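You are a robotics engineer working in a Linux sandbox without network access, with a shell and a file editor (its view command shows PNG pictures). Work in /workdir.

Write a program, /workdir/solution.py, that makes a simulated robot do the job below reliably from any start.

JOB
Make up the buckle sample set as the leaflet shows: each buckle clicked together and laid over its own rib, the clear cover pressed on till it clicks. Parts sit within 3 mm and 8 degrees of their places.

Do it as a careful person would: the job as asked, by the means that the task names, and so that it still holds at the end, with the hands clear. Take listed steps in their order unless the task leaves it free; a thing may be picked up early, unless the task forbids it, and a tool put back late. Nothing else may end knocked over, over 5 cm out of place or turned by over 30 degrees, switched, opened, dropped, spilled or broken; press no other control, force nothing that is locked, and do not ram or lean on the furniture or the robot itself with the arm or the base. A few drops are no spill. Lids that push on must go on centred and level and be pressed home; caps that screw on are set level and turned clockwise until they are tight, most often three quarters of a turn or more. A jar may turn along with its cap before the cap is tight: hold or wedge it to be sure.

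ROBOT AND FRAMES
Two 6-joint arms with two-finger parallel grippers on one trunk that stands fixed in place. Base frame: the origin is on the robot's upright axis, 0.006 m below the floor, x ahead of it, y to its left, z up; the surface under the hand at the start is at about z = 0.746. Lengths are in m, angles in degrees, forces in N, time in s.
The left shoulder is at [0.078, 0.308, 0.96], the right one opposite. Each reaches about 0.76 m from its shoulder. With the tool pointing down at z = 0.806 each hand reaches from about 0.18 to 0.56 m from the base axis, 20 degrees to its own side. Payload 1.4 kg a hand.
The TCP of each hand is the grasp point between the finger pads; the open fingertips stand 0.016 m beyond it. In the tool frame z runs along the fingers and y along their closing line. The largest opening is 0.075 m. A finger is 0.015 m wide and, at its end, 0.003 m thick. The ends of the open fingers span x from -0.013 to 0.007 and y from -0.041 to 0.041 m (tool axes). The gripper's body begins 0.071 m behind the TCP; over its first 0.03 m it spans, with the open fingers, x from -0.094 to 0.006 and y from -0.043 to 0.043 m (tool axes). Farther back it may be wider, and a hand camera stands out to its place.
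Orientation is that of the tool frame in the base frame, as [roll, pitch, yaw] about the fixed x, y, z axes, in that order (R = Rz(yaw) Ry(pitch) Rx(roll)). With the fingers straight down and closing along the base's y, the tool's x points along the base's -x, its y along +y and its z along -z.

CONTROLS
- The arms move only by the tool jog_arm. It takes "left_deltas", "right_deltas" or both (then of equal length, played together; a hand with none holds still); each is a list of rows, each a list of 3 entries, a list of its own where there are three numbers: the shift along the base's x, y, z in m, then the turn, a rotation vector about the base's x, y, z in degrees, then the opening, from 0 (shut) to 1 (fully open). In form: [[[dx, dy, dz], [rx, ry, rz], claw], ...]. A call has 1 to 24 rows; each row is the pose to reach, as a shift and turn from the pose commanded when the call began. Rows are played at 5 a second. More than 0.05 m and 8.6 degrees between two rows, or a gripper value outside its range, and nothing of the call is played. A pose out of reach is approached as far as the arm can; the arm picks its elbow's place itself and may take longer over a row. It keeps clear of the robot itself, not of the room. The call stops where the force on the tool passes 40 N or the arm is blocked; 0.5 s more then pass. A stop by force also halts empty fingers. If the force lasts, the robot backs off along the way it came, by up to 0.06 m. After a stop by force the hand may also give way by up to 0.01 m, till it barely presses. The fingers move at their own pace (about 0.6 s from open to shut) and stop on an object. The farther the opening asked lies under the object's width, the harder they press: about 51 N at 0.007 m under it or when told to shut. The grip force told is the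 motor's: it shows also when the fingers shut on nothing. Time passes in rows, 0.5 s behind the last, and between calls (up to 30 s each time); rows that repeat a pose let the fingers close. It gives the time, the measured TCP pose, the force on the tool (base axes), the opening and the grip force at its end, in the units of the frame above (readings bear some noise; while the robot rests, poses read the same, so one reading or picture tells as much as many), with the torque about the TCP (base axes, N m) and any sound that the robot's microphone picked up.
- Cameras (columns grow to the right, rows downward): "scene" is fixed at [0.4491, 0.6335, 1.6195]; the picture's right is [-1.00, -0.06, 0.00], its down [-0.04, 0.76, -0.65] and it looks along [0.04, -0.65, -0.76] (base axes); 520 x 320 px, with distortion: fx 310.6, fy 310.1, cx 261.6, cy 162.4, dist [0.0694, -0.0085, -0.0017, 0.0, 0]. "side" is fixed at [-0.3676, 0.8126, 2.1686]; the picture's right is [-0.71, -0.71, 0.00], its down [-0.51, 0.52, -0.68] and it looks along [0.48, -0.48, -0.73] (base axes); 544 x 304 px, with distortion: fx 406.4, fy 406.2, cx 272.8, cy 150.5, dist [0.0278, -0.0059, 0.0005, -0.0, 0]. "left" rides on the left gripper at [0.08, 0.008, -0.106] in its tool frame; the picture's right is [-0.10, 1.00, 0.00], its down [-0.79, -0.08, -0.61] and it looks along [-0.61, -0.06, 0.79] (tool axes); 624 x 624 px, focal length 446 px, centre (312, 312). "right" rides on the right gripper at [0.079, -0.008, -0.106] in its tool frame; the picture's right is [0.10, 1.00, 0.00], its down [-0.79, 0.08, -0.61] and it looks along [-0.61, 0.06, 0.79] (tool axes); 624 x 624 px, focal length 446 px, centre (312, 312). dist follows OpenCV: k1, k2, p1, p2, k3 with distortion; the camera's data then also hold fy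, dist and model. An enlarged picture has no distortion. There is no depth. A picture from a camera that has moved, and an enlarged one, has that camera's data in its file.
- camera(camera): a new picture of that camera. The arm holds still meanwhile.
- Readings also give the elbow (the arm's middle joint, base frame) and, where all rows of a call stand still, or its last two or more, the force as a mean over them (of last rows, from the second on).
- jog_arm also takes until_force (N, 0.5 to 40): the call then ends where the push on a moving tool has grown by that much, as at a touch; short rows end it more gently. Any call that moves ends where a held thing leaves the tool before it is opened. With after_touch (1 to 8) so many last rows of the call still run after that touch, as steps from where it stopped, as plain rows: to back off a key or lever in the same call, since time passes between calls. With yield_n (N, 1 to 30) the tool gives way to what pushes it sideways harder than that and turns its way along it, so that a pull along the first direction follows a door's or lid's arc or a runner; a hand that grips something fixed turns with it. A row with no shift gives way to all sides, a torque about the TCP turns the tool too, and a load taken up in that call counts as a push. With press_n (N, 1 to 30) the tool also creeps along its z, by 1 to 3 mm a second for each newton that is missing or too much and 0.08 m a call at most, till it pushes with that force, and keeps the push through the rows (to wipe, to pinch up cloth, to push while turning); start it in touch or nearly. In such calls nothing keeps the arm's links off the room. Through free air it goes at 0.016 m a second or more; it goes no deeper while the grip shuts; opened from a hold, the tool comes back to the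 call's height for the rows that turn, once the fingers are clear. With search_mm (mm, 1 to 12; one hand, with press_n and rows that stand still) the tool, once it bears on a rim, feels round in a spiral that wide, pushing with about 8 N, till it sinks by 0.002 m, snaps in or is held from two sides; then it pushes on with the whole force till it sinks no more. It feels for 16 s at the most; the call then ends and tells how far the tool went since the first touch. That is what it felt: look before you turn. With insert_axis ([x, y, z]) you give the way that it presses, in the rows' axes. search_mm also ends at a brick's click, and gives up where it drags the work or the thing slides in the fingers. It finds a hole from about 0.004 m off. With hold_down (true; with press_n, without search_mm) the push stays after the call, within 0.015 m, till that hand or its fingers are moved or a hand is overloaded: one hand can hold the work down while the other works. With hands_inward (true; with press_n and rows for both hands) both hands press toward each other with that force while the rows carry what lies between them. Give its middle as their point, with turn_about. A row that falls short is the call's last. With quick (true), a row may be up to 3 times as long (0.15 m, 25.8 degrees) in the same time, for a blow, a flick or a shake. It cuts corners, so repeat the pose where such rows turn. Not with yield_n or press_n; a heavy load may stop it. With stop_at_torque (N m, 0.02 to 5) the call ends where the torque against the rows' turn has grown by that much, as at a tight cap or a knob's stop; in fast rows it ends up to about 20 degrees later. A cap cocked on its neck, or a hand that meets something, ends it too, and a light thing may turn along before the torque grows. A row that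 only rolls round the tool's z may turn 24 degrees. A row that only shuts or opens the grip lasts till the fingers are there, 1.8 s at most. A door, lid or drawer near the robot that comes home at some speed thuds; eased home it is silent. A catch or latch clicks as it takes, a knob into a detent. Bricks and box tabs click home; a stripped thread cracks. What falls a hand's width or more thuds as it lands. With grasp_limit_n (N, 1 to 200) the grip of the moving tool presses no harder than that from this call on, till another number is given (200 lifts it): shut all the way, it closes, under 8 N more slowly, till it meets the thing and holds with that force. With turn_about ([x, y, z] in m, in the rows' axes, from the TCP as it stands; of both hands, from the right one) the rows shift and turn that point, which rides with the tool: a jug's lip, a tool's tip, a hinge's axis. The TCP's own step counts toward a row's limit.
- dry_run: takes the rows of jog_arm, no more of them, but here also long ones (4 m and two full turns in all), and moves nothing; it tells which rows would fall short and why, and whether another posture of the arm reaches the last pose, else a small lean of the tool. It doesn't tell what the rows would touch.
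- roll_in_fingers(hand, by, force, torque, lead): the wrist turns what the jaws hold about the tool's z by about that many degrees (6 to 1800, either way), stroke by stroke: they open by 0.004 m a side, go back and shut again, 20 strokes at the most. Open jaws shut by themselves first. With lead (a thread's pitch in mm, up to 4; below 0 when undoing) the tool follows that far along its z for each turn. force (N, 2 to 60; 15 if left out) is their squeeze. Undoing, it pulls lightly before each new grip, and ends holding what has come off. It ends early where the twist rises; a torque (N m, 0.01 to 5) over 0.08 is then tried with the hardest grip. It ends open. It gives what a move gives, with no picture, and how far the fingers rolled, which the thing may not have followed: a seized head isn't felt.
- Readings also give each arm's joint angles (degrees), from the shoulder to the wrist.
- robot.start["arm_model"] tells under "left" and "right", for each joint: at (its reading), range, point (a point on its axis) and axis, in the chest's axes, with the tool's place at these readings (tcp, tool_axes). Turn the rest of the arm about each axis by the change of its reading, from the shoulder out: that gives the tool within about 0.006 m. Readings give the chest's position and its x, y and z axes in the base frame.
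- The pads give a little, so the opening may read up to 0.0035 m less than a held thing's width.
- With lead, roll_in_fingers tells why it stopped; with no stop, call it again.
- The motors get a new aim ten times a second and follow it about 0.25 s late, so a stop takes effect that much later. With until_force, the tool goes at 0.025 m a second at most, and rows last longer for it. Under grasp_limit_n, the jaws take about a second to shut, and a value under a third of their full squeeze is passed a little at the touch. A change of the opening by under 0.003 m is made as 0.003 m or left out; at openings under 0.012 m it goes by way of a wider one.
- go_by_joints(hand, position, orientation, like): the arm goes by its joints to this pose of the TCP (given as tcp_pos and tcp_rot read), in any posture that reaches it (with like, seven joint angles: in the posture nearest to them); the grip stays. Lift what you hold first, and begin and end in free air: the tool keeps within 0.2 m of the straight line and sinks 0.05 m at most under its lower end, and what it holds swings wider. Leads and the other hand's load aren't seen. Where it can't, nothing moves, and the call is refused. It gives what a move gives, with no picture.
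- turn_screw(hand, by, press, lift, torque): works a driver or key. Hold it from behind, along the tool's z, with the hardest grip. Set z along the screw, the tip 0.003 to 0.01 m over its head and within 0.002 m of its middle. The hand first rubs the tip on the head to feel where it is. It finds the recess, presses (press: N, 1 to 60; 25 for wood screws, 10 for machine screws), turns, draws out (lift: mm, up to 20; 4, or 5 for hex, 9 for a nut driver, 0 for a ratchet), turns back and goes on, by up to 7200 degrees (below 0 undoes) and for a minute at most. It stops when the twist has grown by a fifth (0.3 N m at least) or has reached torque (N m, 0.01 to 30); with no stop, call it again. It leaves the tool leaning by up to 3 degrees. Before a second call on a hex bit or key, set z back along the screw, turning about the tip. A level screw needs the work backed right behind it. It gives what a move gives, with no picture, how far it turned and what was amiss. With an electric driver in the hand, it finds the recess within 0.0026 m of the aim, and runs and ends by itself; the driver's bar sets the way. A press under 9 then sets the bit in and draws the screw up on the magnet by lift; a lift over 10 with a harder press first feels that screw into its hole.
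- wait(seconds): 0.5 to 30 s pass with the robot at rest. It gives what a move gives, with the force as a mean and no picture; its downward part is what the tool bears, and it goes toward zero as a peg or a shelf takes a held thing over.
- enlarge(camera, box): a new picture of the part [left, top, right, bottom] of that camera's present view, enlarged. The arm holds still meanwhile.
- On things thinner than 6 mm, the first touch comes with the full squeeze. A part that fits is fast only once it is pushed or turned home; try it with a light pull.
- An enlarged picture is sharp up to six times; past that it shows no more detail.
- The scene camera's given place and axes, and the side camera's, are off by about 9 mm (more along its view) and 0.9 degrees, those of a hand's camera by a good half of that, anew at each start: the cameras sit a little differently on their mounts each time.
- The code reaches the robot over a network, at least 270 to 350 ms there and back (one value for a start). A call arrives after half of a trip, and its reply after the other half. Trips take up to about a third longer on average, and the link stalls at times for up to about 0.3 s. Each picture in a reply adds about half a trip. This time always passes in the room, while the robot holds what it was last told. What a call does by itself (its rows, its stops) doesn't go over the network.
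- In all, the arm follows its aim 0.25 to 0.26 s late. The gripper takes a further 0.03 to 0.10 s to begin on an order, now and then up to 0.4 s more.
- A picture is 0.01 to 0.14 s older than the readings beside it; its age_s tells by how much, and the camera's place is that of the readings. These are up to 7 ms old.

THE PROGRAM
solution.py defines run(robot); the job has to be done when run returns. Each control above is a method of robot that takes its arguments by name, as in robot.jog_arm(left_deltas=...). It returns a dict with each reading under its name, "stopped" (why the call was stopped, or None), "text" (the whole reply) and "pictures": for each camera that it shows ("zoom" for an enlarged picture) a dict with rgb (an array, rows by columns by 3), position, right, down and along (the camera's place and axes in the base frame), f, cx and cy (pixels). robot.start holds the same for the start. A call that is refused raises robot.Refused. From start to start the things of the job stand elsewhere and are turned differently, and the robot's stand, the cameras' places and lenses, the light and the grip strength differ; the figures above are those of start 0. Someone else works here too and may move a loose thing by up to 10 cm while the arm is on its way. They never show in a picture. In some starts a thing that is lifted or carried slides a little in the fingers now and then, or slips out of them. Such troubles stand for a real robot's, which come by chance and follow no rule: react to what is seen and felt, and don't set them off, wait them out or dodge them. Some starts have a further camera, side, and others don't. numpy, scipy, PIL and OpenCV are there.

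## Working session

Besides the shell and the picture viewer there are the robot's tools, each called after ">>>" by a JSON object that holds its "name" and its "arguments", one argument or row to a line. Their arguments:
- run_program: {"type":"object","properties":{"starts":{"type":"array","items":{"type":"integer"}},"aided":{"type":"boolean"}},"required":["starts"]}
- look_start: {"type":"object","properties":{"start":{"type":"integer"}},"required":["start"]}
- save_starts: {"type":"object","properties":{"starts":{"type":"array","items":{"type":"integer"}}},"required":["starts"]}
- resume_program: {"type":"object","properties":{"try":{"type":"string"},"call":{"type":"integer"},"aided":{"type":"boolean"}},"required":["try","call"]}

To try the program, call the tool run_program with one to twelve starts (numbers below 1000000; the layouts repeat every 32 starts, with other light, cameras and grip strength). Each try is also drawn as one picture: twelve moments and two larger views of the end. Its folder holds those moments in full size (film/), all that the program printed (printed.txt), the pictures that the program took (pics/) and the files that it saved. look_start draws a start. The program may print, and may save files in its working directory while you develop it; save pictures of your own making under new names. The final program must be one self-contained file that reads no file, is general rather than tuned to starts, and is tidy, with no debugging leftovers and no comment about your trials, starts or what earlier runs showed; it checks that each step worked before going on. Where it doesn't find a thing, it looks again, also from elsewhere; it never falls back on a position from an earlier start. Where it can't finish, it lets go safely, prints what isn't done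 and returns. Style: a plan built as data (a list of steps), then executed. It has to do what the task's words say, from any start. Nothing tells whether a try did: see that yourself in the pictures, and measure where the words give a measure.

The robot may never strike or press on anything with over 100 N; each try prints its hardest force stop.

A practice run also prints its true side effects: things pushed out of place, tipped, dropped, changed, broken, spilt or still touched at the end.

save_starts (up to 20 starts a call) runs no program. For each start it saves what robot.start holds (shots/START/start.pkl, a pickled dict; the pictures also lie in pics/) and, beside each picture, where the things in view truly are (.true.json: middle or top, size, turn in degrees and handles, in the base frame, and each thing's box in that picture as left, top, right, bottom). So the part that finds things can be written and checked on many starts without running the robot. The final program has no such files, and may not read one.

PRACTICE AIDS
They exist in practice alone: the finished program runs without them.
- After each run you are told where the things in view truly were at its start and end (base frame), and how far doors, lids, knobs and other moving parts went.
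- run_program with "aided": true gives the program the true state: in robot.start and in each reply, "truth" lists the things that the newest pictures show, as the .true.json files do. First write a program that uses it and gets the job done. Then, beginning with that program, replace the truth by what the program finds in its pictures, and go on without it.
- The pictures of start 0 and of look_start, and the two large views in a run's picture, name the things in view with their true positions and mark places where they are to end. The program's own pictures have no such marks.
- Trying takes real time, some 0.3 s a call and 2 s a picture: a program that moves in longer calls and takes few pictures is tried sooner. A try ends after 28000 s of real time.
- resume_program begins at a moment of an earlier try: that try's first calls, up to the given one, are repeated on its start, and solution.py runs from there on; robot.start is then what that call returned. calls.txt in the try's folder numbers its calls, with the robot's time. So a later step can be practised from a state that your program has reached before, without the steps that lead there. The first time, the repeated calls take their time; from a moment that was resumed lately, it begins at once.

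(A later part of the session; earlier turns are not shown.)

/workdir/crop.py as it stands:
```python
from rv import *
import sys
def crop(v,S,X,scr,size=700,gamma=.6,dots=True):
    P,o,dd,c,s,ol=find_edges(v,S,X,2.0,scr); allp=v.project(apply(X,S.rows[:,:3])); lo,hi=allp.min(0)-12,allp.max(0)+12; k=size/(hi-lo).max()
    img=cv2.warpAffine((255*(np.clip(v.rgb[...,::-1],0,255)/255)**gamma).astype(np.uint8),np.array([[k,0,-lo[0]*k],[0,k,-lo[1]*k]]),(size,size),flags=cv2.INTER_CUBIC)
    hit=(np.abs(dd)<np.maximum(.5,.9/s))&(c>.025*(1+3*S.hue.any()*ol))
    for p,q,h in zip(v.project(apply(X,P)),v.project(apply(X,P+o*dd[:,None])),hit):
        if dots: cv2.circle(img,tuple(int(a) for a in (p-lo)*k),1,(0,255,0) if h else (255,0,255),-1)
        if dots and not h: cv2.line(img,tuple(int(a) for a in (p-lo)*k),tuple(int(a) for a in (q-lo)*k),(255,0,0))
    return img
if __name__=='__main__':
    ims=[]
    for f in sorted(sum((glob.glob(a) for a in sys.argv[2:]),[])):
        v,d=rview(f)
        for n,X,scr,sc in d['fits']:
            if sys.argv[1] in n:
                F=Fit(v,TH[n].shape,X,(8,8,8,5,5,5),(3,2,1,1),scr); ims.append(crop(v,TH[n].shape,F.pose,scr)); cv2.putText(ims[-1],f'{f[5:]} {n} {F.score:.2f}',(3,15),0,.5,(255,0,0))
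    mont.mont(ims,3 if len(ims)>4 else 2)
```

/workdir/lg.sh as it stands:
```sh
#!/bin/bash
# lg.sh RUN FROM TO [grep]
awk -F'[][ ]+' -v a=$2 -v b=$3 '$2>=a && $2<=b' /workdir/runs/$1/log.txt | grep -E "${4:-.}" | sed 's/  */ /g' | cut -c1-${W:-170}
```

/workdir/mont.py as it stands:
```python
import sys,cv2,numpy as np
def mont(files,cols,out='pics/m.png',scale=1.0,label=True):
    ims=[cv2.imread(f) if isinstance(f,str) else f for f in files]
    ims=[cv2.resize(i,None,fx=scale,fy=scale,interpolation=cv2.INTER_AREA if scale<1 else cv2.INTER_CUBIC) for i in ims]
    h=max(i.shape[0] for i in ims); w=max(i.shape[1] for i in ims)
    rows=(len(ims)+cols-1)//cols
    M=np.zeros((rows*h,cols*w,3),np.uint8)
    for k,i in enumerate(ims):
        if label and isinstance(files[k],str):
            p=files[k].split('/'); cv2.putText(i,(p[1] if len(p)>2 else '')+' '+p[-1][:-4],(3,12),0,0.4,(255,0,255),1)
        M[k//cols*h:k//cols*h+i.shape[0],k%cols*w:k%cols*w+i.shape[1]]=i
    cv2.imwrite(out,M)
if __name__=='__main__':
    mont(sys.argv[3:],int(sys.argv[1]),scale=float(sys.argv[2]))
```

```bash
cd /workdir && cat src/b_fit.py src/c_shapes.py src/cc_find.py
```

```text
# ---------------------------------------------------------------- pictures and edge fitting

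GRAZING = 0.22                                      # a face seen flatter than this mirrors the room


class View:
    """A picture without distortion and the pose of its camera."""

    def __init__(self, picture, camera=None, screens=()):
        self.rgb = picture["rgb"].astype(np.float32)
        self.f = picture["f"]
        self.centre = np.array([picture["cx"], picture["cy"]]) - 0.5
        self.camera = camera_pose(picture) if camera is None else camera
        self.eye = self.camera[:3, 3]
        self.size = np.array(self.rgb.shape[1::-1])
        self.screens = list(screens)                # (solids, pose) of what hides the room
        if picture.get("dist") is not None:
            K = np.array([[self.f, 0, self.centre[0]], [0, self.f, self.centre[1]], [0, 0, 1]])
            lens = K.copy()
            lens[1, 1] = picture.get("fy", self.f)
            self.rgb = cv2.undistort(self.rgb, lens, np.array(picture["dist"], float), None, K)

    def bare(self):
        """The same view with nothing marked as hidden."""
        view = copy.copy(self)
        view.screens = []
        return view

    def project(self, points):
        c = (np.asarray(points) - self.eye) @ self.camera[:3, :3]
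        return self.centre + self.f * c[..., :2] / np.maximum(c[..., 2:], 1)

    def box(self, point, radius):
        """The part of the picture that shows `radius` mm round a point."""
        half = self.size / 2 * min(2 * radius * self.f / norm(point - self.eye) / self.size.min(), 1)
        middle = np.clip(self.project(point), half, self.size - half)
        return [int(round(v)) for v in np.r_[middle - half, middle + half]]

    def shows(self, points, screens=(), border=4):
        pixels = self.project(points)
        seen = ((pixels > border) & (pixels < self.size - 1 - border)).all(1)
        for solids, X in self.screens + list(screens):
            back = inv(X)
            seen &= ~crossed(solids, apply(back, self.eye), apply(back, points), -1.2, 10)
        return seen


def camera_pose(picture):
    axes = np.column_stack([picture["right"], picture["down"], picture["along"]])
    return pose(Rotation.from_matrix(axes).as_matrix(), 1000 * np.array(picture["position"]))


def take_view(robot, name, camera, point=None, radius=None, screens=()):
    """A new view; with a point, enlarged so that it shows `radius` mm round it."""
    if point is None:
        picture = robot.camera(camera=name)["pictures"][name]
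    else:
        box = View(robot.start["pictures"][name], camera).box(point, radius)
        picture = robot.enlarge(camera=name, box=box)["pictures"]["zoom"]
    return View(picture, camera, screens)


def sample(image, pixels):
    pixels = pixels.astype(np.float32)
    return cv2.remap(image, pixels[..., 0], pixels[..., 1], cv2.INTER_LINEAR,
                     borderMode=cv2.BORDER_REPLICATE)


def hull(points):
    return np.unique(ConvexHull(points).equations.round(4), axis=0)


def prism(polygon, z0, z1):
    return hull([(x, y, z) for x, y in polygon for z in (z0, z1)])


def rect(x0, x1, y0, y1):
    return [(x0, y0), (x1, y0), (x1, y1), (x0, y1)]


def mirrored(points):
    return [(-x, y) for x, y in points[::-1]]


def crossed(solids, eye, points, shrink, reach):
    """Whether each ray from the eye, `reach` times as far as its point, meets a convex solid."""
    hit = np.zeros(len(points), bool)
    for planes in solids:
        slope = (points - eye) @ planes[:, :3].T
        slope[np.abs(slope) < 1e-9] = 1e-9
        t = -(planes[:, :3] @ eye + planes[:, 3] + shrink) / slope
        enters = np.maximum(np.where(slope < 0, t, 0).max(1), 0)
        hit |= enters < np.minimum(np.where(slope > 0, t, reach).min(1), reach)
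    return hit


class Shape:
    """Points along a thing's edges, with the convex solids that hide some of them from view.

    Each edge has a `tone`, a mix of red, green and blue that rises outward where the edge is part
    of the outline. With `inner` 1 an edge also counts where it hides more of the thing itself,
    with 2 also where it is only a crease; there the picture darkens outward. `hue` is the way
    that the colour, apart from its brightness, changes outward across the outline; it is heeded
    only where the picture is darker than `palest`.
    """

    def __init__(self, spacing, hue=(0, 0, 0), palest=300):
        self.spacing, self.hue, self.palest = spacing, np.array(hue, float), palest
        self.solids, self.rows = [], np.zeros((0, 17))

    def edge(self, a, b, face, side, tone, fillet=0.0, inner=0):
        a, b = np.array(a, float), np.array(b, float)
        count = max(1, int(round(norm(b - a) / self.spacing)))
        points = a + np.outer((np.arange(count) + 0.5) / count, b - a)
        rest = np.r_[unit(b - a), face, side, tone, fillet, inner]
        self.rows = np.vstack([self.rows, np.hstack([points, np.tile(rest, (count, 1))])])

    def rim(self, polygon, z, up, tone, fillet=0.0, inner=0, closed=True):
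        """Level edges round an anticlockwise polygon (clockwise for a hole)."""
        for a, b in zip(polygon, polygon[1:] + polygon[:1] * closed):
            side = unit(np.array([b[1] - a[1], a[0] - b[0], 0.0]))
            self.edge((*a, z), (*b, z), (0, 0, up), side, tone, fillet, inner)

    def posts(self, corners, z0, z1, tone, fillet):
        middle = np.mean(corners, axis=0)
        for corner in corners:
            sx, sy = np.sign(corner - middle)
            self.edge((*corner, z0 + 1), (*corner, z1 - 1), (sx, 0, 0), (0, sy, 0), tone, fillet)

    def box(self, corners, z0, z1, tone, fillet):
        self.rim(corners, z1, 1, tone, fillet)
        self.rim(corners, z0, -1, tone, fillet)
        self.posts(corners, z0, z1, tone, fillet)

    def rise(self, inner, outer, around, tone, outline=True):
        """How much a step between colours looks like an edge; shadows change no hue, so count less."""
        change, grey = outer - inner, unit(around + 1)
        tint = change - grey * (change * grey).sum(-1, keepdims=True)
        heed = outline * np.clip((self.palest - (inner + outer)[..., 1] / 2) / 40, 0, 1)
        return (change * tone).sum(-1) + heed * np.maximum(tint @ self.hue, 0)

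    def seen_from(self, view, X, screens):
        """Visible edge points, their directions, outward normals, tones and two flags.

        These tell whether a point is on the outline, and whether only a sliver of its face shows.
        """
        points, along, face, side, tone = (self.rows[:, i:i + 3] for i in range(0, 15, 3))
        fillet, inner = self.rows[:, 15], self.rows[:, 16]
        eye = apply(inv(X), view.eye)
        rays = unit(points - eye)
        across = np.cross(along, rays)
        out = unit(across)
        facing = -np.array([(rays * face).sum(1), (rays * side).sum(1)])
        crease = facing[0] * facing[1] > 0
        mirrors = (facing.max(0) > 0.025) & (facing.max(0) < GRAZING)
        outward = side + face * np.where(crease, -1, 1)[:, None]
        out *= np.where((out * outward).sum(1) < 0, -1, 1)[:, None]
        keep = (~crease | (inner > 1)) & (norm(across, axis=1) > 0.3) & ~mirrors
        keep &= view.shows(apply(X, points), screens)
        keep[keep] = ~crossed(self.solids, eye, points[keep], 0.1, 1)
        backed = np.zeros((3, len(points)), bool)   # whether more of the thing lies just outside
        for row, beyond in zip(backed, (0.15, 0.9, 1.5)):
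            row[keep] = crossed(self.solids, eye, (points + beyond * out)[keep], 0, 10)
        outline = keep & ~crease & ~backed[0] & ~backed[1]
        keep &= outline | (inner > 0) & backed[2]
        sliver = crossed(self.solids, eye, (points - 2 * out - 8.5 * rays)[keep], 0, 1)
        tone = np.where(outline[:, None], tone, -0.5)
        rounding = np.where(crease, 0, fillet * (1 - (out * outward).sum(1)))
        points = points + out * rounding[:, None] - (0.3 * fillet * crease)[:, None] * (face + side)
        return points[keep], along[keep], out[keep], tone[keep], outline[keep], sliver


class Group(Shape):
    """Shapes that are fitted as one; each member is a shape, its pose and what may hide it."""

    def __init__(self, members, hue=(0, 0, 0)):
        super().__init__(1, hue)
        self.members = members

    def seen_from(self, view, X, screens):
        seen = []
        for shape, place, hiders in self.members:
            hiders = [(solids, X @ at) for solids, at in hiders]
            points, along, out, *rest = shape.seen_from(view, X @ place, hiders + screens)
            seen.append((apply(place, points), along @ place[:3, :3].T, out @ place[:3, :3].T, *rest))
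        return [np.concatenate(column) for column in zip(*seen)]


def find_edges(view, shape, X, reach, screens=()):
    """Looks across each visible edge point, `reach` mm either way, for the step in the picture.

    Gives the points, their normals, the steps' offsets and contrasts, sharp pixels per mm and
    the outline flags.
    """
    points, along, out, tone, outline, sliver = shape.seen_from(view, X, screens)
    if len(points) < 8:
        return None
    pixels = view.project(apply(X, points))
    tangent = unit(view.project(apply(X, points + 0.1 * along)) - pixels)
    normal = (view.project(apply(X, points + 0.1 * out)) - pixels) / 0.1
    normal -= tangent * (normal * tangent).sum(1, keepdims=True)
    scale = np.maximum(norm(normal, axis=1), 1e-3)
    half = int(np.clip(reach * np.median(scale), 3, 70))
    steps = np.arange(-half - 3, half + 4)
    lines = pixels[:, None] + steps[None, :, None] * unit(normal)[:, None]
    colours = sum(sample(view.rgb, lines + k * tangent[:, None]) for k in (-2, -1, 0, 1, 2)) / 5
    colours = cv2.GaussianBlur(colours, (9, 1), 0.7 + half / 40, borderType=cv2.BORDER_REPLICATE)
    mean = cv2.blur(colours, (13, 1), borderType=cv2.BORDER_REPLICATE)
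    slope = shape.rise(colours[:, 1:-3], colours[:, 3:-1], mean[:, 2:-2], tone[:, None], outline[:, None])
    light = mean[:, 3:-3].max(2) + 25
    before, here, after = slope[:, :-2], slope[:, 1:-1], slope[:, 2:]
    contrast = np.where((here >= before) & (here > after), np.maximum(here, 0) / light, 0)
    lit = (colours * tone[:, None]).sum(2)          # an outline is the first step out of the thing
    risen = outline[:, None] * (lit - np.minimum.accumulate(lit, axis=1))[:, :-6] / light
    likely = np.exp(-(steps[3:-3] / half) ** 2) / (1 + (risen / 0.25) ** 4)
    best = np.arange(len(points)), (contrast * likely).argmax(1)
    fine = 0.5 * (after - before)[best] / np.maximum((2 * here - before - after)[best], 1e-6)
    found = (best[1] - half + np.clip(fine, -0.5, 0.5)) / scale
    return points, out, found, contrast[best], scale / np.where(sliver, 4, 1), outline


class Fit:
    """The pose of a shape that best explains a view, starting from a guess.

    `spread` is how far the pose may be expected to lie from `prior`, along and about its own axes.
    `score` is the share of the visible edges that were found where the pose puts them; `merit`
    also weighs their number and contrast, to choose between fits.
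    """

    def __init__(self, view, shape, guess, spread, reaches, screens=(), prior=None):
        self.pose, self.score, self.merit, self.count = guess, 0.0, 0.0, 0
        prior = guess if prior is None else prior
        stiffness = np.diag(1 / np.square(np.array(spread, float)))
        for reach in reaches:
            edges = find_edges(view, shape, self.pose, reach, screens)
            if edges is None:
                return
            points, out, found, contrast, scale, outline = edges
            trust = np.minimum(contrast / max(np.median(contrast), 0.03), 1) ** 2
            trust *= np.where(outline, 1, 0.5)
            A = np.hstack([out, np.radians(np.cross(points, out))])
            pull = stiffness @ offset(self.pose, prior)
            step = np.zeros(6)
            for softness in (1.0, 0.5, 0.3, 0.2, 0.2):
                miss = (found - A @ step) / np.maximum(softness * reach, 0.6 / scale)
                weight = trust * scale ** 2 / (1 + miss ** 2) ** 2 / (2 + 3 * reach ** 2)
                information = A.T @ (A * weight[:, None]) + stiffness
                step = np.linalg.solve(information, A.T @ (weight * found) + pull)
            self.pose = self.pose @ twist(step)
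        edges = find_edges(view, shape, self.pose, 2.0, screens)
        if edges is not None:
            _, _, found, contrast, scale, outline = edges
            hits = np.abs(found) < np.maximum(0.5, 0.9 / scale)
            contrast = contrast / np.where(outline & shape.hue.any(), 4, 1)
            hits &= contrast > 0.025
            self.score, self.count = hits.sum() / max(len(hits), 70), len(hits)
            nearness = 1 / (1 + (found / np.maximum(0.7, 1.2 / scale)) ** 4)
            self.merit = np.sum(np.sqrt(contrast) * nearness * (1 + outline)) / (self.count + 60)


# ---------------------------------------------------------------- the things

class Buckle:
    """Sizes of one buckle; housing and tongue share their origin, the middle of the mouth."""

    FRAME = 25.7                                    # length of the tongue's frame

    def __init__(self, colour, strap, height, length, rib_x, tone, *hue):
        self.colour, self.strap, self.height, self.length = colour, strap, height, length
        self.tone, self.hue, self.width, self.prongs = tone, hue, strap + 9, length - 15.4
        self.seat = shift(rib_x, -4.08, DECK)       # its place on the base
        self.slot_y, self.rib_height = length - 8, height - 2
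        half, y = strap / 2 - 0.35, self.seat[1, 3] + self.slot_y
        self.rib = rect(rib_x - half, rib_x + half, y - 2.37, y + 2.37)


FLANGE, DECK = 3.73, 11.6                           # heights of the base's two steps
ROOF, KNOB = 32.4, 46.6                             # heights of the cover and of its knob
BUCKLES = [Buckle("red", 25, 12, 40, -69.1, (-0.3, 1, 0), (-3, 3, 0)),
           Buckle("green", 32, 13, 44, -8.6, (1, -0.3, 0), (3.5, -4, 0.5)),
           Buckle("black", 40, 15, 49, 60.45, (0.5, 0.5, -0.1), (1.5, 1.5, -2), 115)]


def housing_shape(b):
    shape, e, L, H = Shape(1.2, *b.hue), b.width / 2, b.length, b.height + 0.2
    near, far, waist, slant = (L - 16.4) / 3, L - 14.9, e - 6, L / 12
    side = [(e, 0), (e, near), (waist + 0.7, near + slant - 0.5), (waist, near + slant + 1.5),
            (waist, far - slant - 2.7), (waist + 0.9, far - slant - 0.5), (e, far), (e, L)]
    shape.rim(side + mirrored(side), H, 1, b.tone, 1.0)
    foot = [(e - 3.5, 0)] + side                    # the mouth's thin lip is left out
    shape.rim(foot + mirrored(foot), 0, -1, b.tone, 1.0, closed=False)
    shape.posts(rect(-e, e, 0, L), 0, H, b.tone, 1.0)
    shape.rim(rect(3.9 - e, e - 3.9, L - 11.25, L - 4.75)[::-1], H, 1, b.tone, 0.3, inner=1)
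    halves = (side[:3], [(waist, near), (waist, far)], side[5:7] + [(e, L - 11.25)],
              [(e, L - 4.75), (e, L)])
    shape.solids = [prism(half + mirrored(half), 0, H) for half in halves]
    shape.solids += [prism(rect(s * (e - 3.9), s * e, far, L), 0, H) for s in (1, -1)]
    return shape


def tongue_shape(b):
    shape, e, L, H, low = Shape(1.2, *b.hue), b.width / 2, b.prongs, b.height - 0.1, 2.65
    frame, barb = rect(-e, e, -b.FRAME, 0), 0.38 * L
    shape.box(frame, 0, H, b.tone, 0.7)
    shape.rim(rect(4 - e, e - 4, 4.9 - b.FRAME, -6.7)[::-1], H, 1, b.tone, 0.5, inner=1)
    prong = [(e - 3.35, 0), (e - 3.35, barb), (e - 0.95, barb), (e - 1.35, 0.615 * L),
             (e - 5.15, L - 0.7), (e - 7.45, L - 1), (e - 6.2, barb), (e - 6.2, 0)]
    guide = [(2.4, 0), (2.4, L - 4.05), (1, L)]
    guide += mirrored(guide)
    for line in (prong, mirrored(prong), guide):
        shape.rim(line, H - low, 1, b.tone, 0.2, closed=False)
        shape.rim(line, low, -1, b.tone, 0.2, closed=False)
    stem = rect(e - 6.2, e - 3.35, -1, barb + 1)
    pieces = guide, prong[2:7], mirrored(prong[2:7]), stem, mirrored(stem)
    shape.solids = [prism(frame, 0, H)] + [prism(piece, low, H - low) for piece in pieces]
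    return shape


def base_shape():
    shape, tone = Shape(2.5, (1, 1, -2)), (0.15, 0.15, -1)
    flange, deck = rect(-102, 102, -53.95, 53.95), rect(-95.8, 95.8, -47.7, 47.7)
    shape.rim(flange, FLANGE, 1, tone)
    shape.rim(flange, FLANGE - 1.9, -1, tone)
    shape.rim(deck, DECK, 1, tone, inner=2)
    shape.solids = [prism(flange, FLANGE - 1.9, FLANGE), prism(deck, FLANGE - 1, DECK)]
    shape.spacing = 1.5
    for b in BUCKLES:
        shape.rim(b.rib, DECK + b.rib_height, 1, tone, 0.1, inner=2)
        shape.solids += rib_shape(b).solids
    return shape


def rib_shape(b):
    """A rib's top, as it shows in the slot of its housing."""
    shape = Shape(1.0)
    shape.rim(b.rib, DECK + b.rib_height, 1, (-0.3, -0.3, -0.5), 0.1)
    shape.solids = [prism(b.rib, DECK - 1, DECK + b.rib_height)]
    return shape


def knob_shape():
    shape, knob = Shape(1.0), rect(-23.8, 23.8, -6.75, 6.75)
    shape.box(knob, ROOF - 1.35, KNOB, (0.7, 0.5, -0.4), 1.35)
    shape.solids = [prism(knob, ROOF - 1.35, KNOB)]
    return shape


def cover_shape():
    shape, walls, tone = knob_shape(), rect(-99.5, 99.5, -51.25, 51.25), (0.6, 0.6, -0.8)
    shape.spacing = 4.0
    shape.rim(walls, ROOF, 1, tone, 4.3)
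    shape.rim(walls, 0, -1, tone, 0.3)
    shape.posts(walls, 0, ROOF, tone, 4.0)
    return shape


def finger_shape(opening):
    """The outlines of both fingers, in the tool's frame."""
    shape, tone = Shape(1.0), (0.5, 0.5, -0.2)
    for s in (1, -1):
        def at(x, y, z):
            return x, s * (opening / 2 + y), z
        inner = [at(5.26, 0.25, TIP), at(-7.15, 0, 14.54), at(-33.2, 1, -16), at(-53.7, 2.6, -38)]
        outer = [inner[0], at(5.26, 3.1, TIP), at(5.83, 7.63, -11.75), at(6.18, 23.3, -50)]
        for i in range(3):
            shape.spacing = 2.0 if i else 1.0
            shape.edge(*inner[i:i + 2], (0, -s, 0), (-0.8, 0, 0.6) if i else (0, 0, 1), tone)
            shape.edge(*outer[i:i + 2], (1, 0, 0), (0, s, 0.2) if i else (0, 0, 1), tone)
    return shape


def hand_solids(opening):
    solids = [prism(rect(-94, 6, -75, 75), -100, -64)]
    sections = (TIP, 5.3, -7, 0, 3), (-12, 6, -30, 0.5, 7.6), (-70, 6, -84, 2, 32)
    for s in (1, -1):
        rings = [[(x, s * (opening / 2 + y), z) for x in (front, back) for y in (inner, outer)]
                 for z, front, back, inner, outer in sections]
        solids += [hull(rings[0] + rings[1]), hull(rings[1] + rings[2])]
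    return solids


def hand_points(opening):
    """Points on the fingers, the gripper's body and the camera, in the tool's frame."""
    finger = [(x, y, TIP) for x in (5.3, -7) for y in (0, 3)]
    finger += [(-20, 0, 0), (-20, 6, 0), (6, 8, -12), (-35, 9, -16), (-55, 18, -38), (6, 18, -38)]
    fingers = [(x, s * (opening / 2 + y), z) for x, y, z in finger for s in (1, -1)]
    body = list(itertools.product((-94, 6), (-50, 50), (-70, -100)))
    return np.vstack([fingers, body, (80, 0, -106) + 20 * np.vstack([np.eye(3), -np.eye(3)])])


def hold(x, y, z, yaw, tilt):
    """The tool's pose with its pads at x, y, its tips at height z and its camera behind `yaw`."""
    T = rz(yaw) @ ry(-tilt) @ DOWN @ shift(1, 0, 5 - TIP)
    return shift(x, y, z - apply(T, [(5.3, 0, TIP), (-7, 0, TIP - 1.5)])[:, 2].min()) @ T


Grip = namedtuple("Grip", "x y z yaw width fine")   # `fine`: fit for setting the thing in its seat


class Thing:
    """A part of the set: its shape, the box round it, the ways to grip it and where it lies."""

    def __init__(self, name, colour, shape, low, high, grips, host=None, seat=None, period=360):
        self.name, self.colour, self.shape, self.grips = name, colour, shape, grips
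        self.host, self.seat, self.period = host, seat, period      # `seat`: its pose on the host
        self.low, self.high = np.array([*low, 0.0]), np.array(high, float)
        self.middle = (self.low + self.high) * (0.5, 0.5, 0)
        self.radius = norm(self.middle - self.low)
        xs, ys = (np.linspace(a, b, int((b - a) / 30) + 2) for a, b in zip(low, high))
        self.underside = np.array([(x, y, 0) for x in xs for y in ys])
        self.place, self.carrier = None, None       # its pose in the room, or on the carrier
        self.found, self.hands = False, list(SIDE)  # `hands`: those that may set it in its seat
        self.steepest = 50                          # how far the hand may tilt to take it
        leans = [shift(z=7) @ turn(axis, angle) for axis in (0, 1) for angle in (-22, 22)]
        self.fallen = [(shape, stance) for stance in [shift(z=12), *leans]]     # propped on other things

    @property
    def pose(self):
        return self.carrier.pose @ self.place if self.carrier else self.place

    @property
    def spot(self):
        return apply(self.pose, self.middle)

    def put(self, X, carrier=None):
        self.place, self.carrier = inv(carrier.pose) @ X if carrier else X, carrier
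        self.found = True

    def at(self, spot, yaw, stance=np.eye(4)):
        return shift(*spot) @ rz(yaw) @ stance @ shift(*-self.middle)

    def rides(self, other):
        return self is other or isinstance(self.carrier, Thing) and self.carrier.rides(other)

    def distance(self, points):
        """How far these points lie beside it, seen from above."""
        local = apply(inv(level(self.pose)), points)
        return np.maximum(self.low - local, local - self.high)[..., :2].max(-1)


def make_base():
    ribs = [(apply(b.seat, [0, b.slot_y, 3]), b.strap - 0.7) for b in BUCKLES]
    grips = [Grip(*rib, yaw, length if yaw % 180 else 4.7, True)
             for rib, length in ribs for yaw in (0, 90, 180, 270)]
    return Thing("base", "white", base_shape(), (-102, -54), (102, 54, 25), grips)


def make_housing(b, base):
    grips = [Grip(0, b.slot_y - 1, 3.5, yaw, b.width, yaw == 90) for yaw in (90, 270)]
    grips += [Grip(0, b.length / 2, 3, yaw, b.length, False) for yaw in (0, 180)]
    return Thing(b.colour + " housing", b.colour, housing_shape(b), (-b.width / 2, 0),
                 (b.width / 2, b.length, b.height), grips, base, b.seat)


def make_tongue(b, housing):
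    grips = [Grip(0, -14, 3.5, yaw, b.width, yaw == 90) for yaw in (90, 270)]
    tongue = Thing(b.colour + " tongue", b.colour, tongue_shape(b), (-b.width / 2, -b.FRAME),
                   (b.width / 2, b.prongs, b.height), grips, housing, shift(y=-b.prongs - 3.5) @ rx(-0.5))
    tongue.hands = ["right"]
    return tongue


def make_cover(base):
    grips = [Grip(0, 0, ROOF + 3, yaw, 47.6, True) for yaw in (90, 270)]
    grips += [Grip(0, 0, ROOF + 3, yaw, 13.5, False) for yaw in (0, 180)]
    cover = Thing("cover", "blue", cover_shape(), (-99.5, -51.25), (99.5, 51.25, KNOB), grips,
                  base, shift(z=FLANGE + 2.5) @ ry(-1.2), period=180)
    cover.hands, cover.fallen = ["right"], [(knob_shape(), shift(z=8))]
    return cover
# ---------------------------------------------------------------- finding things

CELL = 4.0
CELLS = np.dstack(np.meshgrid(np.arange(150, 900, CELL), np.arange(-780, 700, CELL), [0.0]))


def box_mean(image, size):
    return cv2.blur(image.astype(np.float32), (int(size / CELL) | 1,) * 2)


class Chart:
    """A view laid out on the level plane at height z."""

    def __init__(self, view, z):
        self.points = CELLS + (0, 0, z)
        self.seen = view.shows(self.points.reshape(-1, 3), border=1).reshape(CELLS.shape[:2])
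        self.rgb = sample(view.rgb, view.project(self.points)) * self.seen[..., None]
        r, g, b = self.rgb.transpose(2, 0, 1) + 4
        self.red, self.blue = (r - g) / (r + g), (b - r) / (b + r)
        self.green = (g - np.maximum(r, b)) / (g + np.maximum(r, b))
        self.wood = self.seen & (b < 0.8 * np.minimum(r, g)) & (self.red < 0.3)
        usual = self.wood & (norm(CELLS - (480, 0, 0), axis=2) < 300)
        for tint, tolerance in ((self.red, 0.07), (self.blue, 0.2)) * int(usual.sum() > 200):
            self.wood &= np.abs(tint - np.median(tint[usual])) < tolerance
        if self.wood.any():
            self.red = self.red - np.median(self.red[self.wood])

    def likeness(self, colour):
        """How much each cell looks like the middle of a thing of this colour on the table."""
        light = self.rgb[..., 1]
        if colour == "white":
            wood_light = box_mean(light * self.wood, 300) / (box_mean(self.wood, 300) + 1e-3)
            pale = self.seen & ~self.wood & (self.rgb[..., 2] > 0.75 * wood_light)
            return box_mean(pale, 100) * np.minimum(box_mean(self.wood, 260), 0.6)
        around = cv2.morphologyEx(light, cv2.MORPH_CLOSE, np.ones((25, 25)))
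        dark = self.seen * (1 - light / (around + 1))
        tints = {"red": (self.red - 0.05) / 0.15, "green": (self.green + 0.02) / 0.08,
                 "blue": (self.blue + 0.02) / 0.15}
        tints = {name: np.clip(tint, 0, 1) for name, tint in tints.items()}
        tints["black"] = np.clip((dark - 0.5) / 0.2, 0, 1) * (1 - 0.8 * np.max(list(tints.values()), 0))
        blob = box_mean(np.clip((dark - 0.2) / 0.15, 0, 1) * (0.15 + tints[colour]), 28)
        return blob * np.clip(box_mean(self.wood, 120) / 0.4, 0.25, 1)

    def spots(self, colour, count):
        likeness = box_mean(self.likeness(colour), 100 if colour == "white" else 28)
        for _ in range(count):
            if likeness.max() < 0.06:
                return
            spot = self.points.reshape(-1, 3)[likeness.argmax()]
            yield spot
            likeness[norm(self.points - spot, axis=2) < (130 if colour == "white" else 42)] = 0

    def table(self, spot):
        """The outline of the table top that this spot is on."""
        solid = cv2.morphologyEx(self.wood.astype(np.uint8), cv2.MORPH_OPEN, np.ones((7, 7)))
        labels = cv2.connectedComponents(solid)[1]
        near = labels[(solid > 0) & (norm(self.points - spot, axis=2) < 220)]
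        return self.points[np.isin(labels, near)][:, :2]


def search(view, thing, spot, radius, spread, screens, yaws=None, guise=None):
    """The best fit of a thing with its middle within `radius` of the spot.

    It is taken to lie level, unless `guise` gives another shape and stance to look for.
    """
    shape, stance = guise or (thing.shape, np.eye(4))
    step = 4.0 if thing.colour == "white" else 2.0
    smooth = cv2.GaussianBlur(view.rgb, (0, 0), max(0.4 * step * view.f / norm(spot - view.eye), 0.5))
    span = np.arange(-radius, radius + 0.1, step)
    grid = np.array([(x, y, 0) for x in span for y in span])
    guesses = []
    for yaw in np.arange(0, thing.period, 16 / step) if yaws is None else yaws:
        X = thing.at(spot, yaw, stance)
        points, _, out, tone, outline, _ = shape.seen_from(view, X, screens)
        some = np.flatnonzero(outline)[::max(outline.sum() // 50, 1)]
        if len(some) < 20:
            continue
        inner, outer = (sample(smooth, view.project(apply(X, points[some] + d * out[some]) + grid[:, None]))
                        for d in (-0.8 * step, 0.8 * step))
        contrast = shape.rise(inner, outer, (outer + inner) / 2, tone[some])
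        contrast /= np.maximum(inner, outer)[..., 1] + 25
        merit = np.clip(contrast * (1 if shape.hue.any() else 5), -1, 1).mean(1)
        guesses.append((merit.max(), shift(*grid[merit.argmax()]) @ X))
    guesses.sort(key=lambda guess: -guess[0])
    fits = [Fit(view, shape, X, spread, (2.5 * step, 1.5 * step, 2, 1, 1), screens)
            for _, X in guesses[:5]]
    return max(fits, key=lambda fit: fit.merit, default=Fit(view, shape, np.eye(4), spread, ()))
```

```bash
cd /workdir && python3 mont.py 3 0.8 runs/044_start70/v089.jpg runs/044_start70/v09[0-4].jpg
```

```text
(no output)
```

View /workdir/pics/m.png

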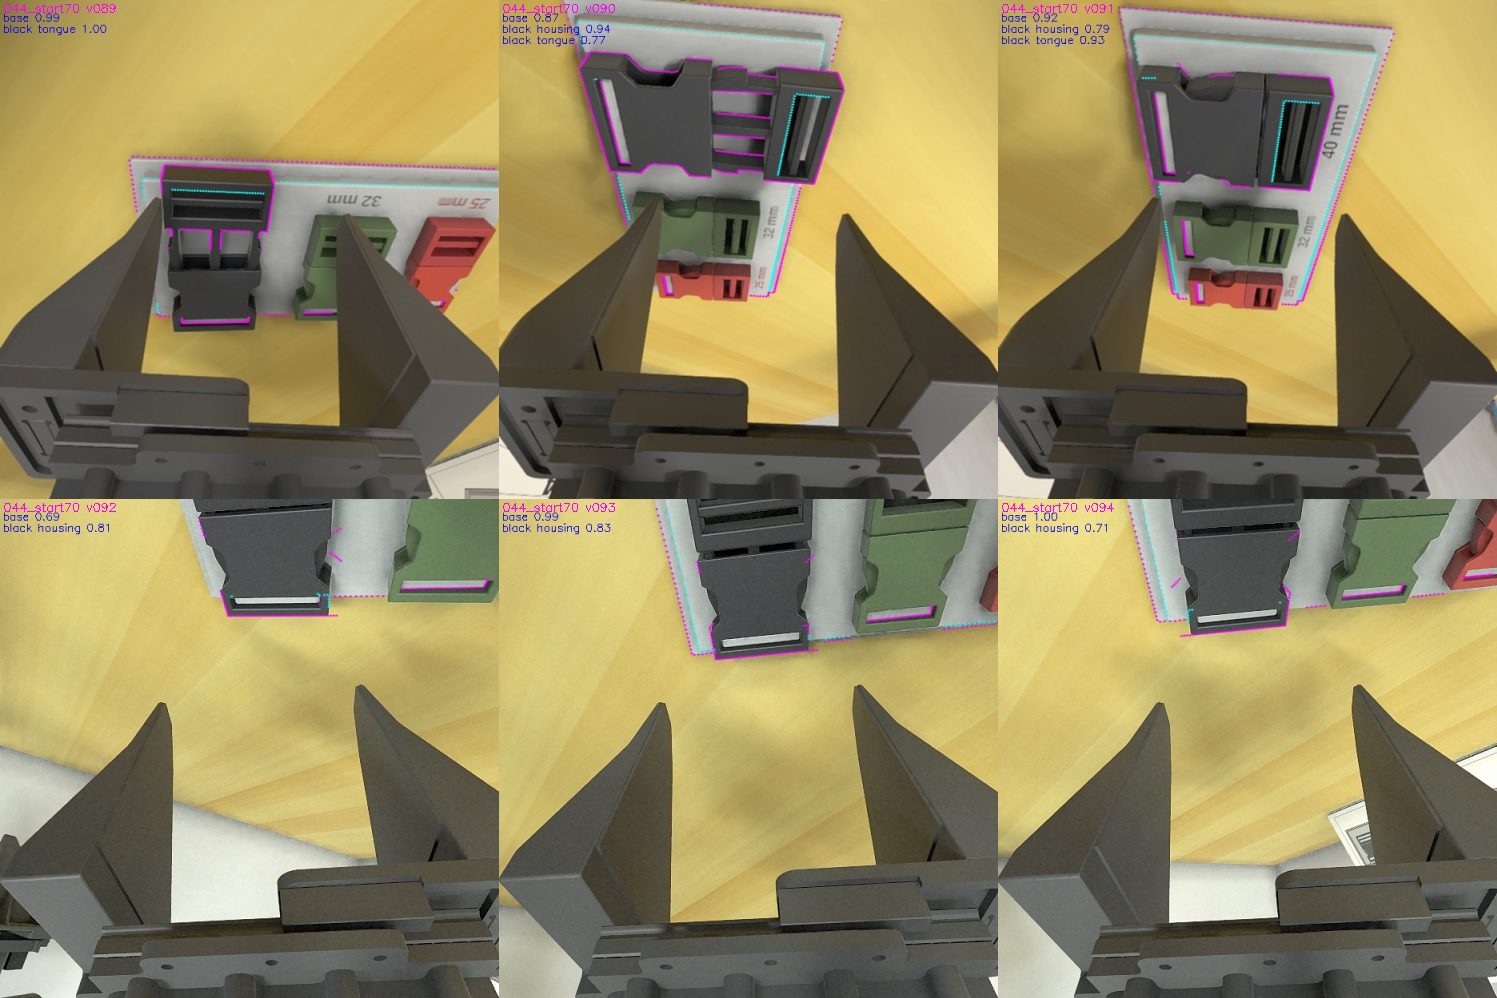

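```bash
cd /workdir && cat rl.py; cat t31.py; cat dev.py | head -60
```

```text
# offline replay of locate: rl.py RUN(S)  (uses 'locate' lines of printed.txt)
from crop import *
import re,types
def bench_of(d):
    b=Bench.__new__(Bench); b.arms=[]; b.base=make_base(); b.cover=make_cover(b.base)
    b.housings={k:make_housing(k,b.base) for k in BUCKLES}; b.tongues={k:make_tongue(k,b.housings[k]) for k in BUCKLES}
    b.parts=[*b.housings.values(),*b.tongues.values()]; b.things=[b.base,*b.parts,b.cover]; b.site=make_base(); return b
B=bench_of(None); BT={t.name:t for t in B.things}
def setup(f):
    v,d=rview(f); st=d['state']; B.z=st['z']
    arms={h:types.SimpleNamespace(hand=h,pose=a[0],width=a[1],look=lambda *k:v) for h,a in st['arms'].items()}
    for t in B.things: t.place=None; t.carrier=None; t.found=False
    for n,(X,c,found) in st['things'].items(): BT[n].put(X,BT.get(c) or arms.get(c)); BT[n].found=found
    E=Eyes.__new__(Eyes); E.bench=B; E.calibrated=True
    arm=min(arms.values(),key=lambda a:norm(a.pose[:3,3]-v.eye)); arm.mount=inv(arm.pose)@v.camera; B.arms=list(arms.values())
    return v,d,E,arm
def where(t):
    if t.seat is not None and B.base.distance(t.spot)<30: return 'seat'+str(offset(B.seat(t),t.pose).round(1))
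    return str(np.r_[t.spot[:2],t.spot[2]-B.z,yaw_of(t.pose),slope_of(t.pose)].round(1))
if __name__=='__main__':
  for run_ in sys.argv[1:]:
    last=0
    for l in open(f'runs/{run_}/log.txt'):
        m=re.search(r'locate . v(\d+) (.*)',l)
        if not m: continue
        try: v,d,E,arm=setup(f'runs/{run_}/v{m[1]}.pkl')
        except FileNotFoundError: continue
        if v.f>500: continue
        names=[n for n in re.findall(r'([a-z][a-z ]+):\d',m[2])]; names=[n for n in names if n!='base'] or ['base']
        sc={}; _i=Fit.__init__
        def fi(s,view,shape,*a,**k): _i(s,view,shape,*a,**k); sc[id(s.pose)]=s
        Fit.__init__=fi; t0=time.time()
        try: E.locate(arm,*[BT[n] for n in names]); r=''
        except Trouble as e: r=str(e)
        Fit.__init__=_i
        def s(t): F=Fit(v,t.shape,t.pose,(1,)*6,(),E.screens(t)); return f'{F.score:.2f}/{F.count}'
        print(run_,m[1],*[f'{n} {s(BT[n])} {where(BT[n])}' for n in names],r,f'{time.time()-t0:.1f}s')
import sys,pickle,io,types,numpy as np
from solution import *
def state(run,call,st=0):
    R=types.SimpleNamespace(start=pickle.load(open(f'shots/{st}/start.pkl','rb'))); job=Job(R)
    O=[job,job.bench,job.eyes,job.hands,*job.bench.arms,*job.bench.things,job.bench.site,*BUCKLES]
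    class U(pickle.Unpickler):
        def persistent_load(s,i): return O[i]
    V=U(open(f'runs/{run}/state_{call}.pkl','rb')).load()[0]
    for o,v in zip(O,V): vars(o).update(v)
    return job
import glob,pickle,json
for f in sorted(glob.glob('/workdir/src/*.py')): exec(compile(open(f).read(),f,'exec'))
import mont
np.set_printoptions(precision=2,suppress=True,linewidth=170)
def loadpic(f):
    p=json.load(open(f[:-4]+'.json'));p['rgb']=cv2.imread(f)[...,::-1].copy();return p
def draw(view,shape,X,screens=(),img=None,k=1,col=(255,0,255),gamma=0.7):
    if img is None: img=cv2.resize((255*(np.clip(view.rgb[...,::-1],0,255)/255)**gamma).astype(np.uint8),None,fx=k,fy=k,interpolation=cv2.INTER_CUBIC)
    P,_,_,_,o,_=shape.seen_from(view,X,screens)
    for p,oo in zip(view.project(apply(X,P)),o): cv2.circle(img,tuple(int(a) for a in ((p+.5)*k-.5)*16),14,col if oo else (255,255,0),-1,cv2.LINE_AA,4)
    return img
def truepose(t): return shift(t['centre'][0]*1000,t['centre'][1]*1000,t['foot_top_z'][0]*1000)@rz(t['yaw'])

def calibrate(build,p,items,free,rounds=6,reach=(2,1),sp=(30,30,30,8,8,20),wp=0.3):
    """items: [view,X,screens,kwargs,prior]; joint Gauss-Newton over shape parameters and poses"""
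    from scipy.spatial import cKDTree
    p=dict(p); Wp=np.diag(0.02/np.square(np.array(sp,float)))
    for it in range(rounds):
        cache={}
        def get(kw):
            key=str(kw)
            if key not in cache:
                S=build(**p,**kw); dS=[]
                for n in free:
                    for e in (0.003,-0.003):
                        S2=build(**{**p,n:p[n]+e},**kw)
                        if len(S2.rows)==len(S.rows): break
                    dS.append((S2.rows-S.rows)/e if len(S2.rows)==len(S.rows) else 0*S.rows)
                cache[key]=S,dS
            return cache[key]
        H=np.eye(len(free))*wp; g=np.zeros(len(free)); sc=[];rs=[];back=[]
        for item in items:
            v,X,scr,kw,pr=item; S,dS=get(kw)
            e=find_edges(v,S,X,reach[0] if it<rounds/2 else reach[-1],scr)
            if e is None: continue
            P,o,d,c,s,ol=e; keep=S.seen_from(v,X,scr)[5]; sc.append(np.mean((np.abs(d)<np.maximum(.45,.9/s))&(c>.025)))
            A=np.hstack([o,np.radians(np.cross(P,o))]); bul=(o*(S.rows[keep,6:9]+S.rows[keep,9:12])).sum(1); ry_=P-apply(inv(X),v.eye); bul=np.where((ry_*S.rows[keep,6:9]).sum(1)*(ry_*S.rows[keep,9:12]).sum(1)>0,1+.3*bul,bul)
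            Bm=np.stack([(D[keep,:3]*o).sum(1)+D[keep,15]*(1-bul) for D in dS],1)
            w=np.minimum(c/0.06,1)**2/(1+(d/(1.0 if it<rounds/2 else 0.3))**2)**2; J=np.hstack([A,Bm]); M=J.T@(J*w[:,None]); r=J.T@(w*d); M[:6,:6]+=Wp; r[:6]+=Wp@offset(X,pr)
            K=M[6:,:6]@inv(M[:6,:6]); H+=M[6:,6:]-K@M[:6,6:]; g+=r[6:]-K@r[:6]; rs.append(np.median(np.abs(d))); back.append((item,M,r))
        x=np.linalg.solve(H,g)
        for item,M,r in back: item[1]=item[1]@twist(np.linalg.solve(M[:6,:6],r[:6]-M[:6,6:]@x))
        for n,a in zip(free,x): p[n]=round(float(p[n]+a),2)
    print(', '.join(f'{n}={p[n]}' for n in free)); print('  score',np.sort(sc)[:8],'med',np.median(sc).round(2),'res',np.median(rs).round(3))
    return p
def read(r,h): return pose(Rotation.from_euler('xyz',r[h+'_tcp_rot'],degrees=True).as_matrix(),np.array(r[h+'_tcp_pos'])*1000)
```

```bash
cd /workdir && ./lg.sh 044_start58 150 260 | grep -v "search" | head -120
```

```text
[150 346] watch v071 base:0.99/185 green housing:1.00/121 seat[-0.64 4.9 21.02 0.88 -0.06 -0.27] B [ 364.5 2.6 2.7 -139.4 0.2]
[152 350] watch v072 base:1.00/140 green housing:1.00/99 seat[ 0.21 -0.35 1.45 -1.96 -0.25 -0.34] B [ 361.1 6.2 2.7 -139.4 0.2]
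[156 358] locate l v073 base:0.99/228 green housing:0.99/117 seat[ 0.3 0.12 0. 0. -0. 0.01]
[156 358] STEP lay the black housing over its rib cpu 48
[156 358] choose black housing ('left', 'yaw', 0, 'x', 0, 'tilt', 0, 73.0, array([ 274., 109., -139.]))
[158 365] locate l v074 black housing:0.88/211 [255.8 429.9 1.3 -66.9 1.7]
[160 373] land [-3.15 0.64 -1.92] [ 0.74 0.36 -0.11] F [ 0.1 -1.1 -0.6]
[161 374] grip 47.9
[162 374] take width 47.9 49
[163 379] < jog_arm ['stopped in row 13 (left hand): the held thing left the tool; the commanded pose is now the measured one']
[163 379] !! lay the black housing over its rib: stopped in row 13 (left hand): the held thing left the tool; the commanded pose is now the measured one
[163 379] STEP let go safely cpu 49
[164 380] grip 0.0
[166 385] STEP find the parts cpu 49
[174 396] spot v079 missing []
[174 396] base [ 361.7 6. 2.7 -139.4 0.2]
[174 396] red housing seat[ 1.27 0.21 0. 0. -0. -0.85]
[174 396] green housing seat[ 0.3 0.12 0. 0. -0. 0.01]
[174 396] black housing [286.1 309.1 -0.2 -78.2 0.7]
[174 396] red tongue [561.1 -20.1 -0.4 -72.9 0.8]
[174 396] green tongue [733.1 101. -0.5 -24.2 0.6]
[174 396] black tongue [ 786.2 -112.8 -0.4 -34.6 1. ]
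[174 396] cover [640.8 261.4 0.3 136.9 0.8]
[174 396] STEP lay the black housing over its rib cpu 52
[174 396] choose black housing ('left', 'yaw', 90, 'x', 0, 'tilt', 0, 73.0, None)
[176 405] locate l v080 black housing:1.00/138 [287.8 315.1 0.1 -79.6 0.6]
[178 412] land [-2.56 1.54 -0.95] [-0.01 0.51 0.16] F [-1. -0.8 -0.9]
[179 414] grip 48.3
[180 414] take width 48.3 49
[183 422] watch v082 base:1.00/95 black housing:1.00/135 seat[ 1.37 5.4 24.38 1.28 -0.77 -0.14] B [ 361.8 6.3 3. -139.6 0.1]
[186 427] watch v083 base:1.00/100 black housing:1.00/139 seat[-0.3 5.42 24.58 1.17 -0.31 -0.08] B [ 361.5 5.7 3.1 -139.5 0.2]
[190 435] watch v084 base:1.00/98 black housing:1.00/139 seat[-0.14 5.38 24.59 1.11 -0.37 0.24] B [ 361.5 5.6 3. -139.5 0.2]
[192 439] watch v085 base:0.99/104 black housing:1.00/111 seat[-0.02 0.1 2.37 -2.23 -0.1 0.27] B [ 357.6 11.2 3.3 -139.6 0.1]
[196 447] locate l v086 base:1.00/163 black housing:1.00/118 seat[ 0.19 0.14 0. -0. -0. 0.72]
[196 447] STEP line up the red tongue cpu 55
[196 447] choose red tongue ('right', 'yaw', 90, 'x', 0, 'tilt', 22, 58.0, array([ 500., -30., -140.]))
[201 462] locate r v087 red tongue:0.99/191 [559. -20.1 -2.7 -73.5 0.4]
[203 468] land [-1.51 -1.66 -0.45] [0.64 0.69 0.15] F [-2. -2. -0.2]
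[204 470] grip 33.0
[205 470] take width 33.0 34
[210 486] choose red tongue ('right', 'yaw', 90, 'x', 0, 'tilt', 0, 58.0, None)
[212 489] locate r v089 red tongue:0.88/209 [ 494.9 -32.4 -2.6 -140.6 0.4]
[214 496] land [-1.01 -2.57 -2.1 ] [0.7 0.49 0.08] F [3.8 0.4 1.4]
[215 498] grip 33.3
[216 498] take width 33.3 34
[218 503] watch v091 base:0.83/214 red tongue:1.00/85 seat[-7.53 3.2 19.7 0.06 1.97 -0.45] B [ 357.1 11.9 0.7 -139.1 0.3]
[220 506] watch v092 base:0.95/195 red tongue:1.00/105 seat[-8.48 -3.54 20.03 -0.28 2.32 -0.07] B [ 358.1 11. 0.6 -139. 0.2]
[222 510] watch v093 base:0.90/197 red tongue:1.00/88 seat[-8.6 0.98 20.28 -0.45 2.32 0.44] B [ 357.4 11.5 0.6 -139. 0.2]
[228 523] watch v094 base:0.99/197 red tongue:1.00/105 seat[-7.36 -2.1 18.35 -0.56 2.18 0.66] B [ 357.4 11.6 1. -139. 0.2]
[230 527] watch v095 base:0.90/130 red tongue:0.99/120 seat[ 1.09 -0.92 -1.93 -0.49 -0.4 0.76] B [ 357.3 11.2 0.6 -139. 0.1]
[232 532] watch v096 base:0.99/191 red tongue:0.92/90 seat[-0.76 13.61 -1.54 -0.47 -0.19 -0.84] B [ 357.5 11. 0.6 -139.1 0.2]
[236 540] locate r v097 base:0.94/248 red tongue:0.87/142 seat[-0.53 12.55 0.1 0.5 0. -0.82]
[236 540] STEP push the red tongue in cpu 59
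[239 548] locate r v098 base:0.98/203 red housing:1.00/109 red tongue:0.91/187 seat[-0.79 12.22 0.11 0.5 0.01 -2.71]
[245 566] land [-1.78 -3.66 -6.58] [ 1.04 1.06 -0.2 ] F [ 0.1 -0.7 -0.1]
[247 571] land [-0.62 -2.16 -0.62] [ 0.71 0.51 -0.11] F [-3. -3.3 -0.1]
[250 577] locate r v099 base:0.89/208 red housing:1.00/89 red tongue:0.85/115 seat[-0.58 26.48 0.23 0.5 0. -0.11]
[250 577] STEP click the red buckle shut cpu 61
[252 581] locate r v100 base:0.99/216 red housing:1.00/88 red tongue:0.86/115 seat[-0.52 26.46 0.23 0.5 0. 0. ]
[255 590] land [0.15 0.45 3.42] [ 1.42 -0.08 -0.61] F [-0.7 -1.2 2.6]
[256 592] < jog_arm ['heard: snap']
[256 592] grip 45.9
[258 597] STEP line up the green tongue cpu 62
[258 597] choose green tongue None
```

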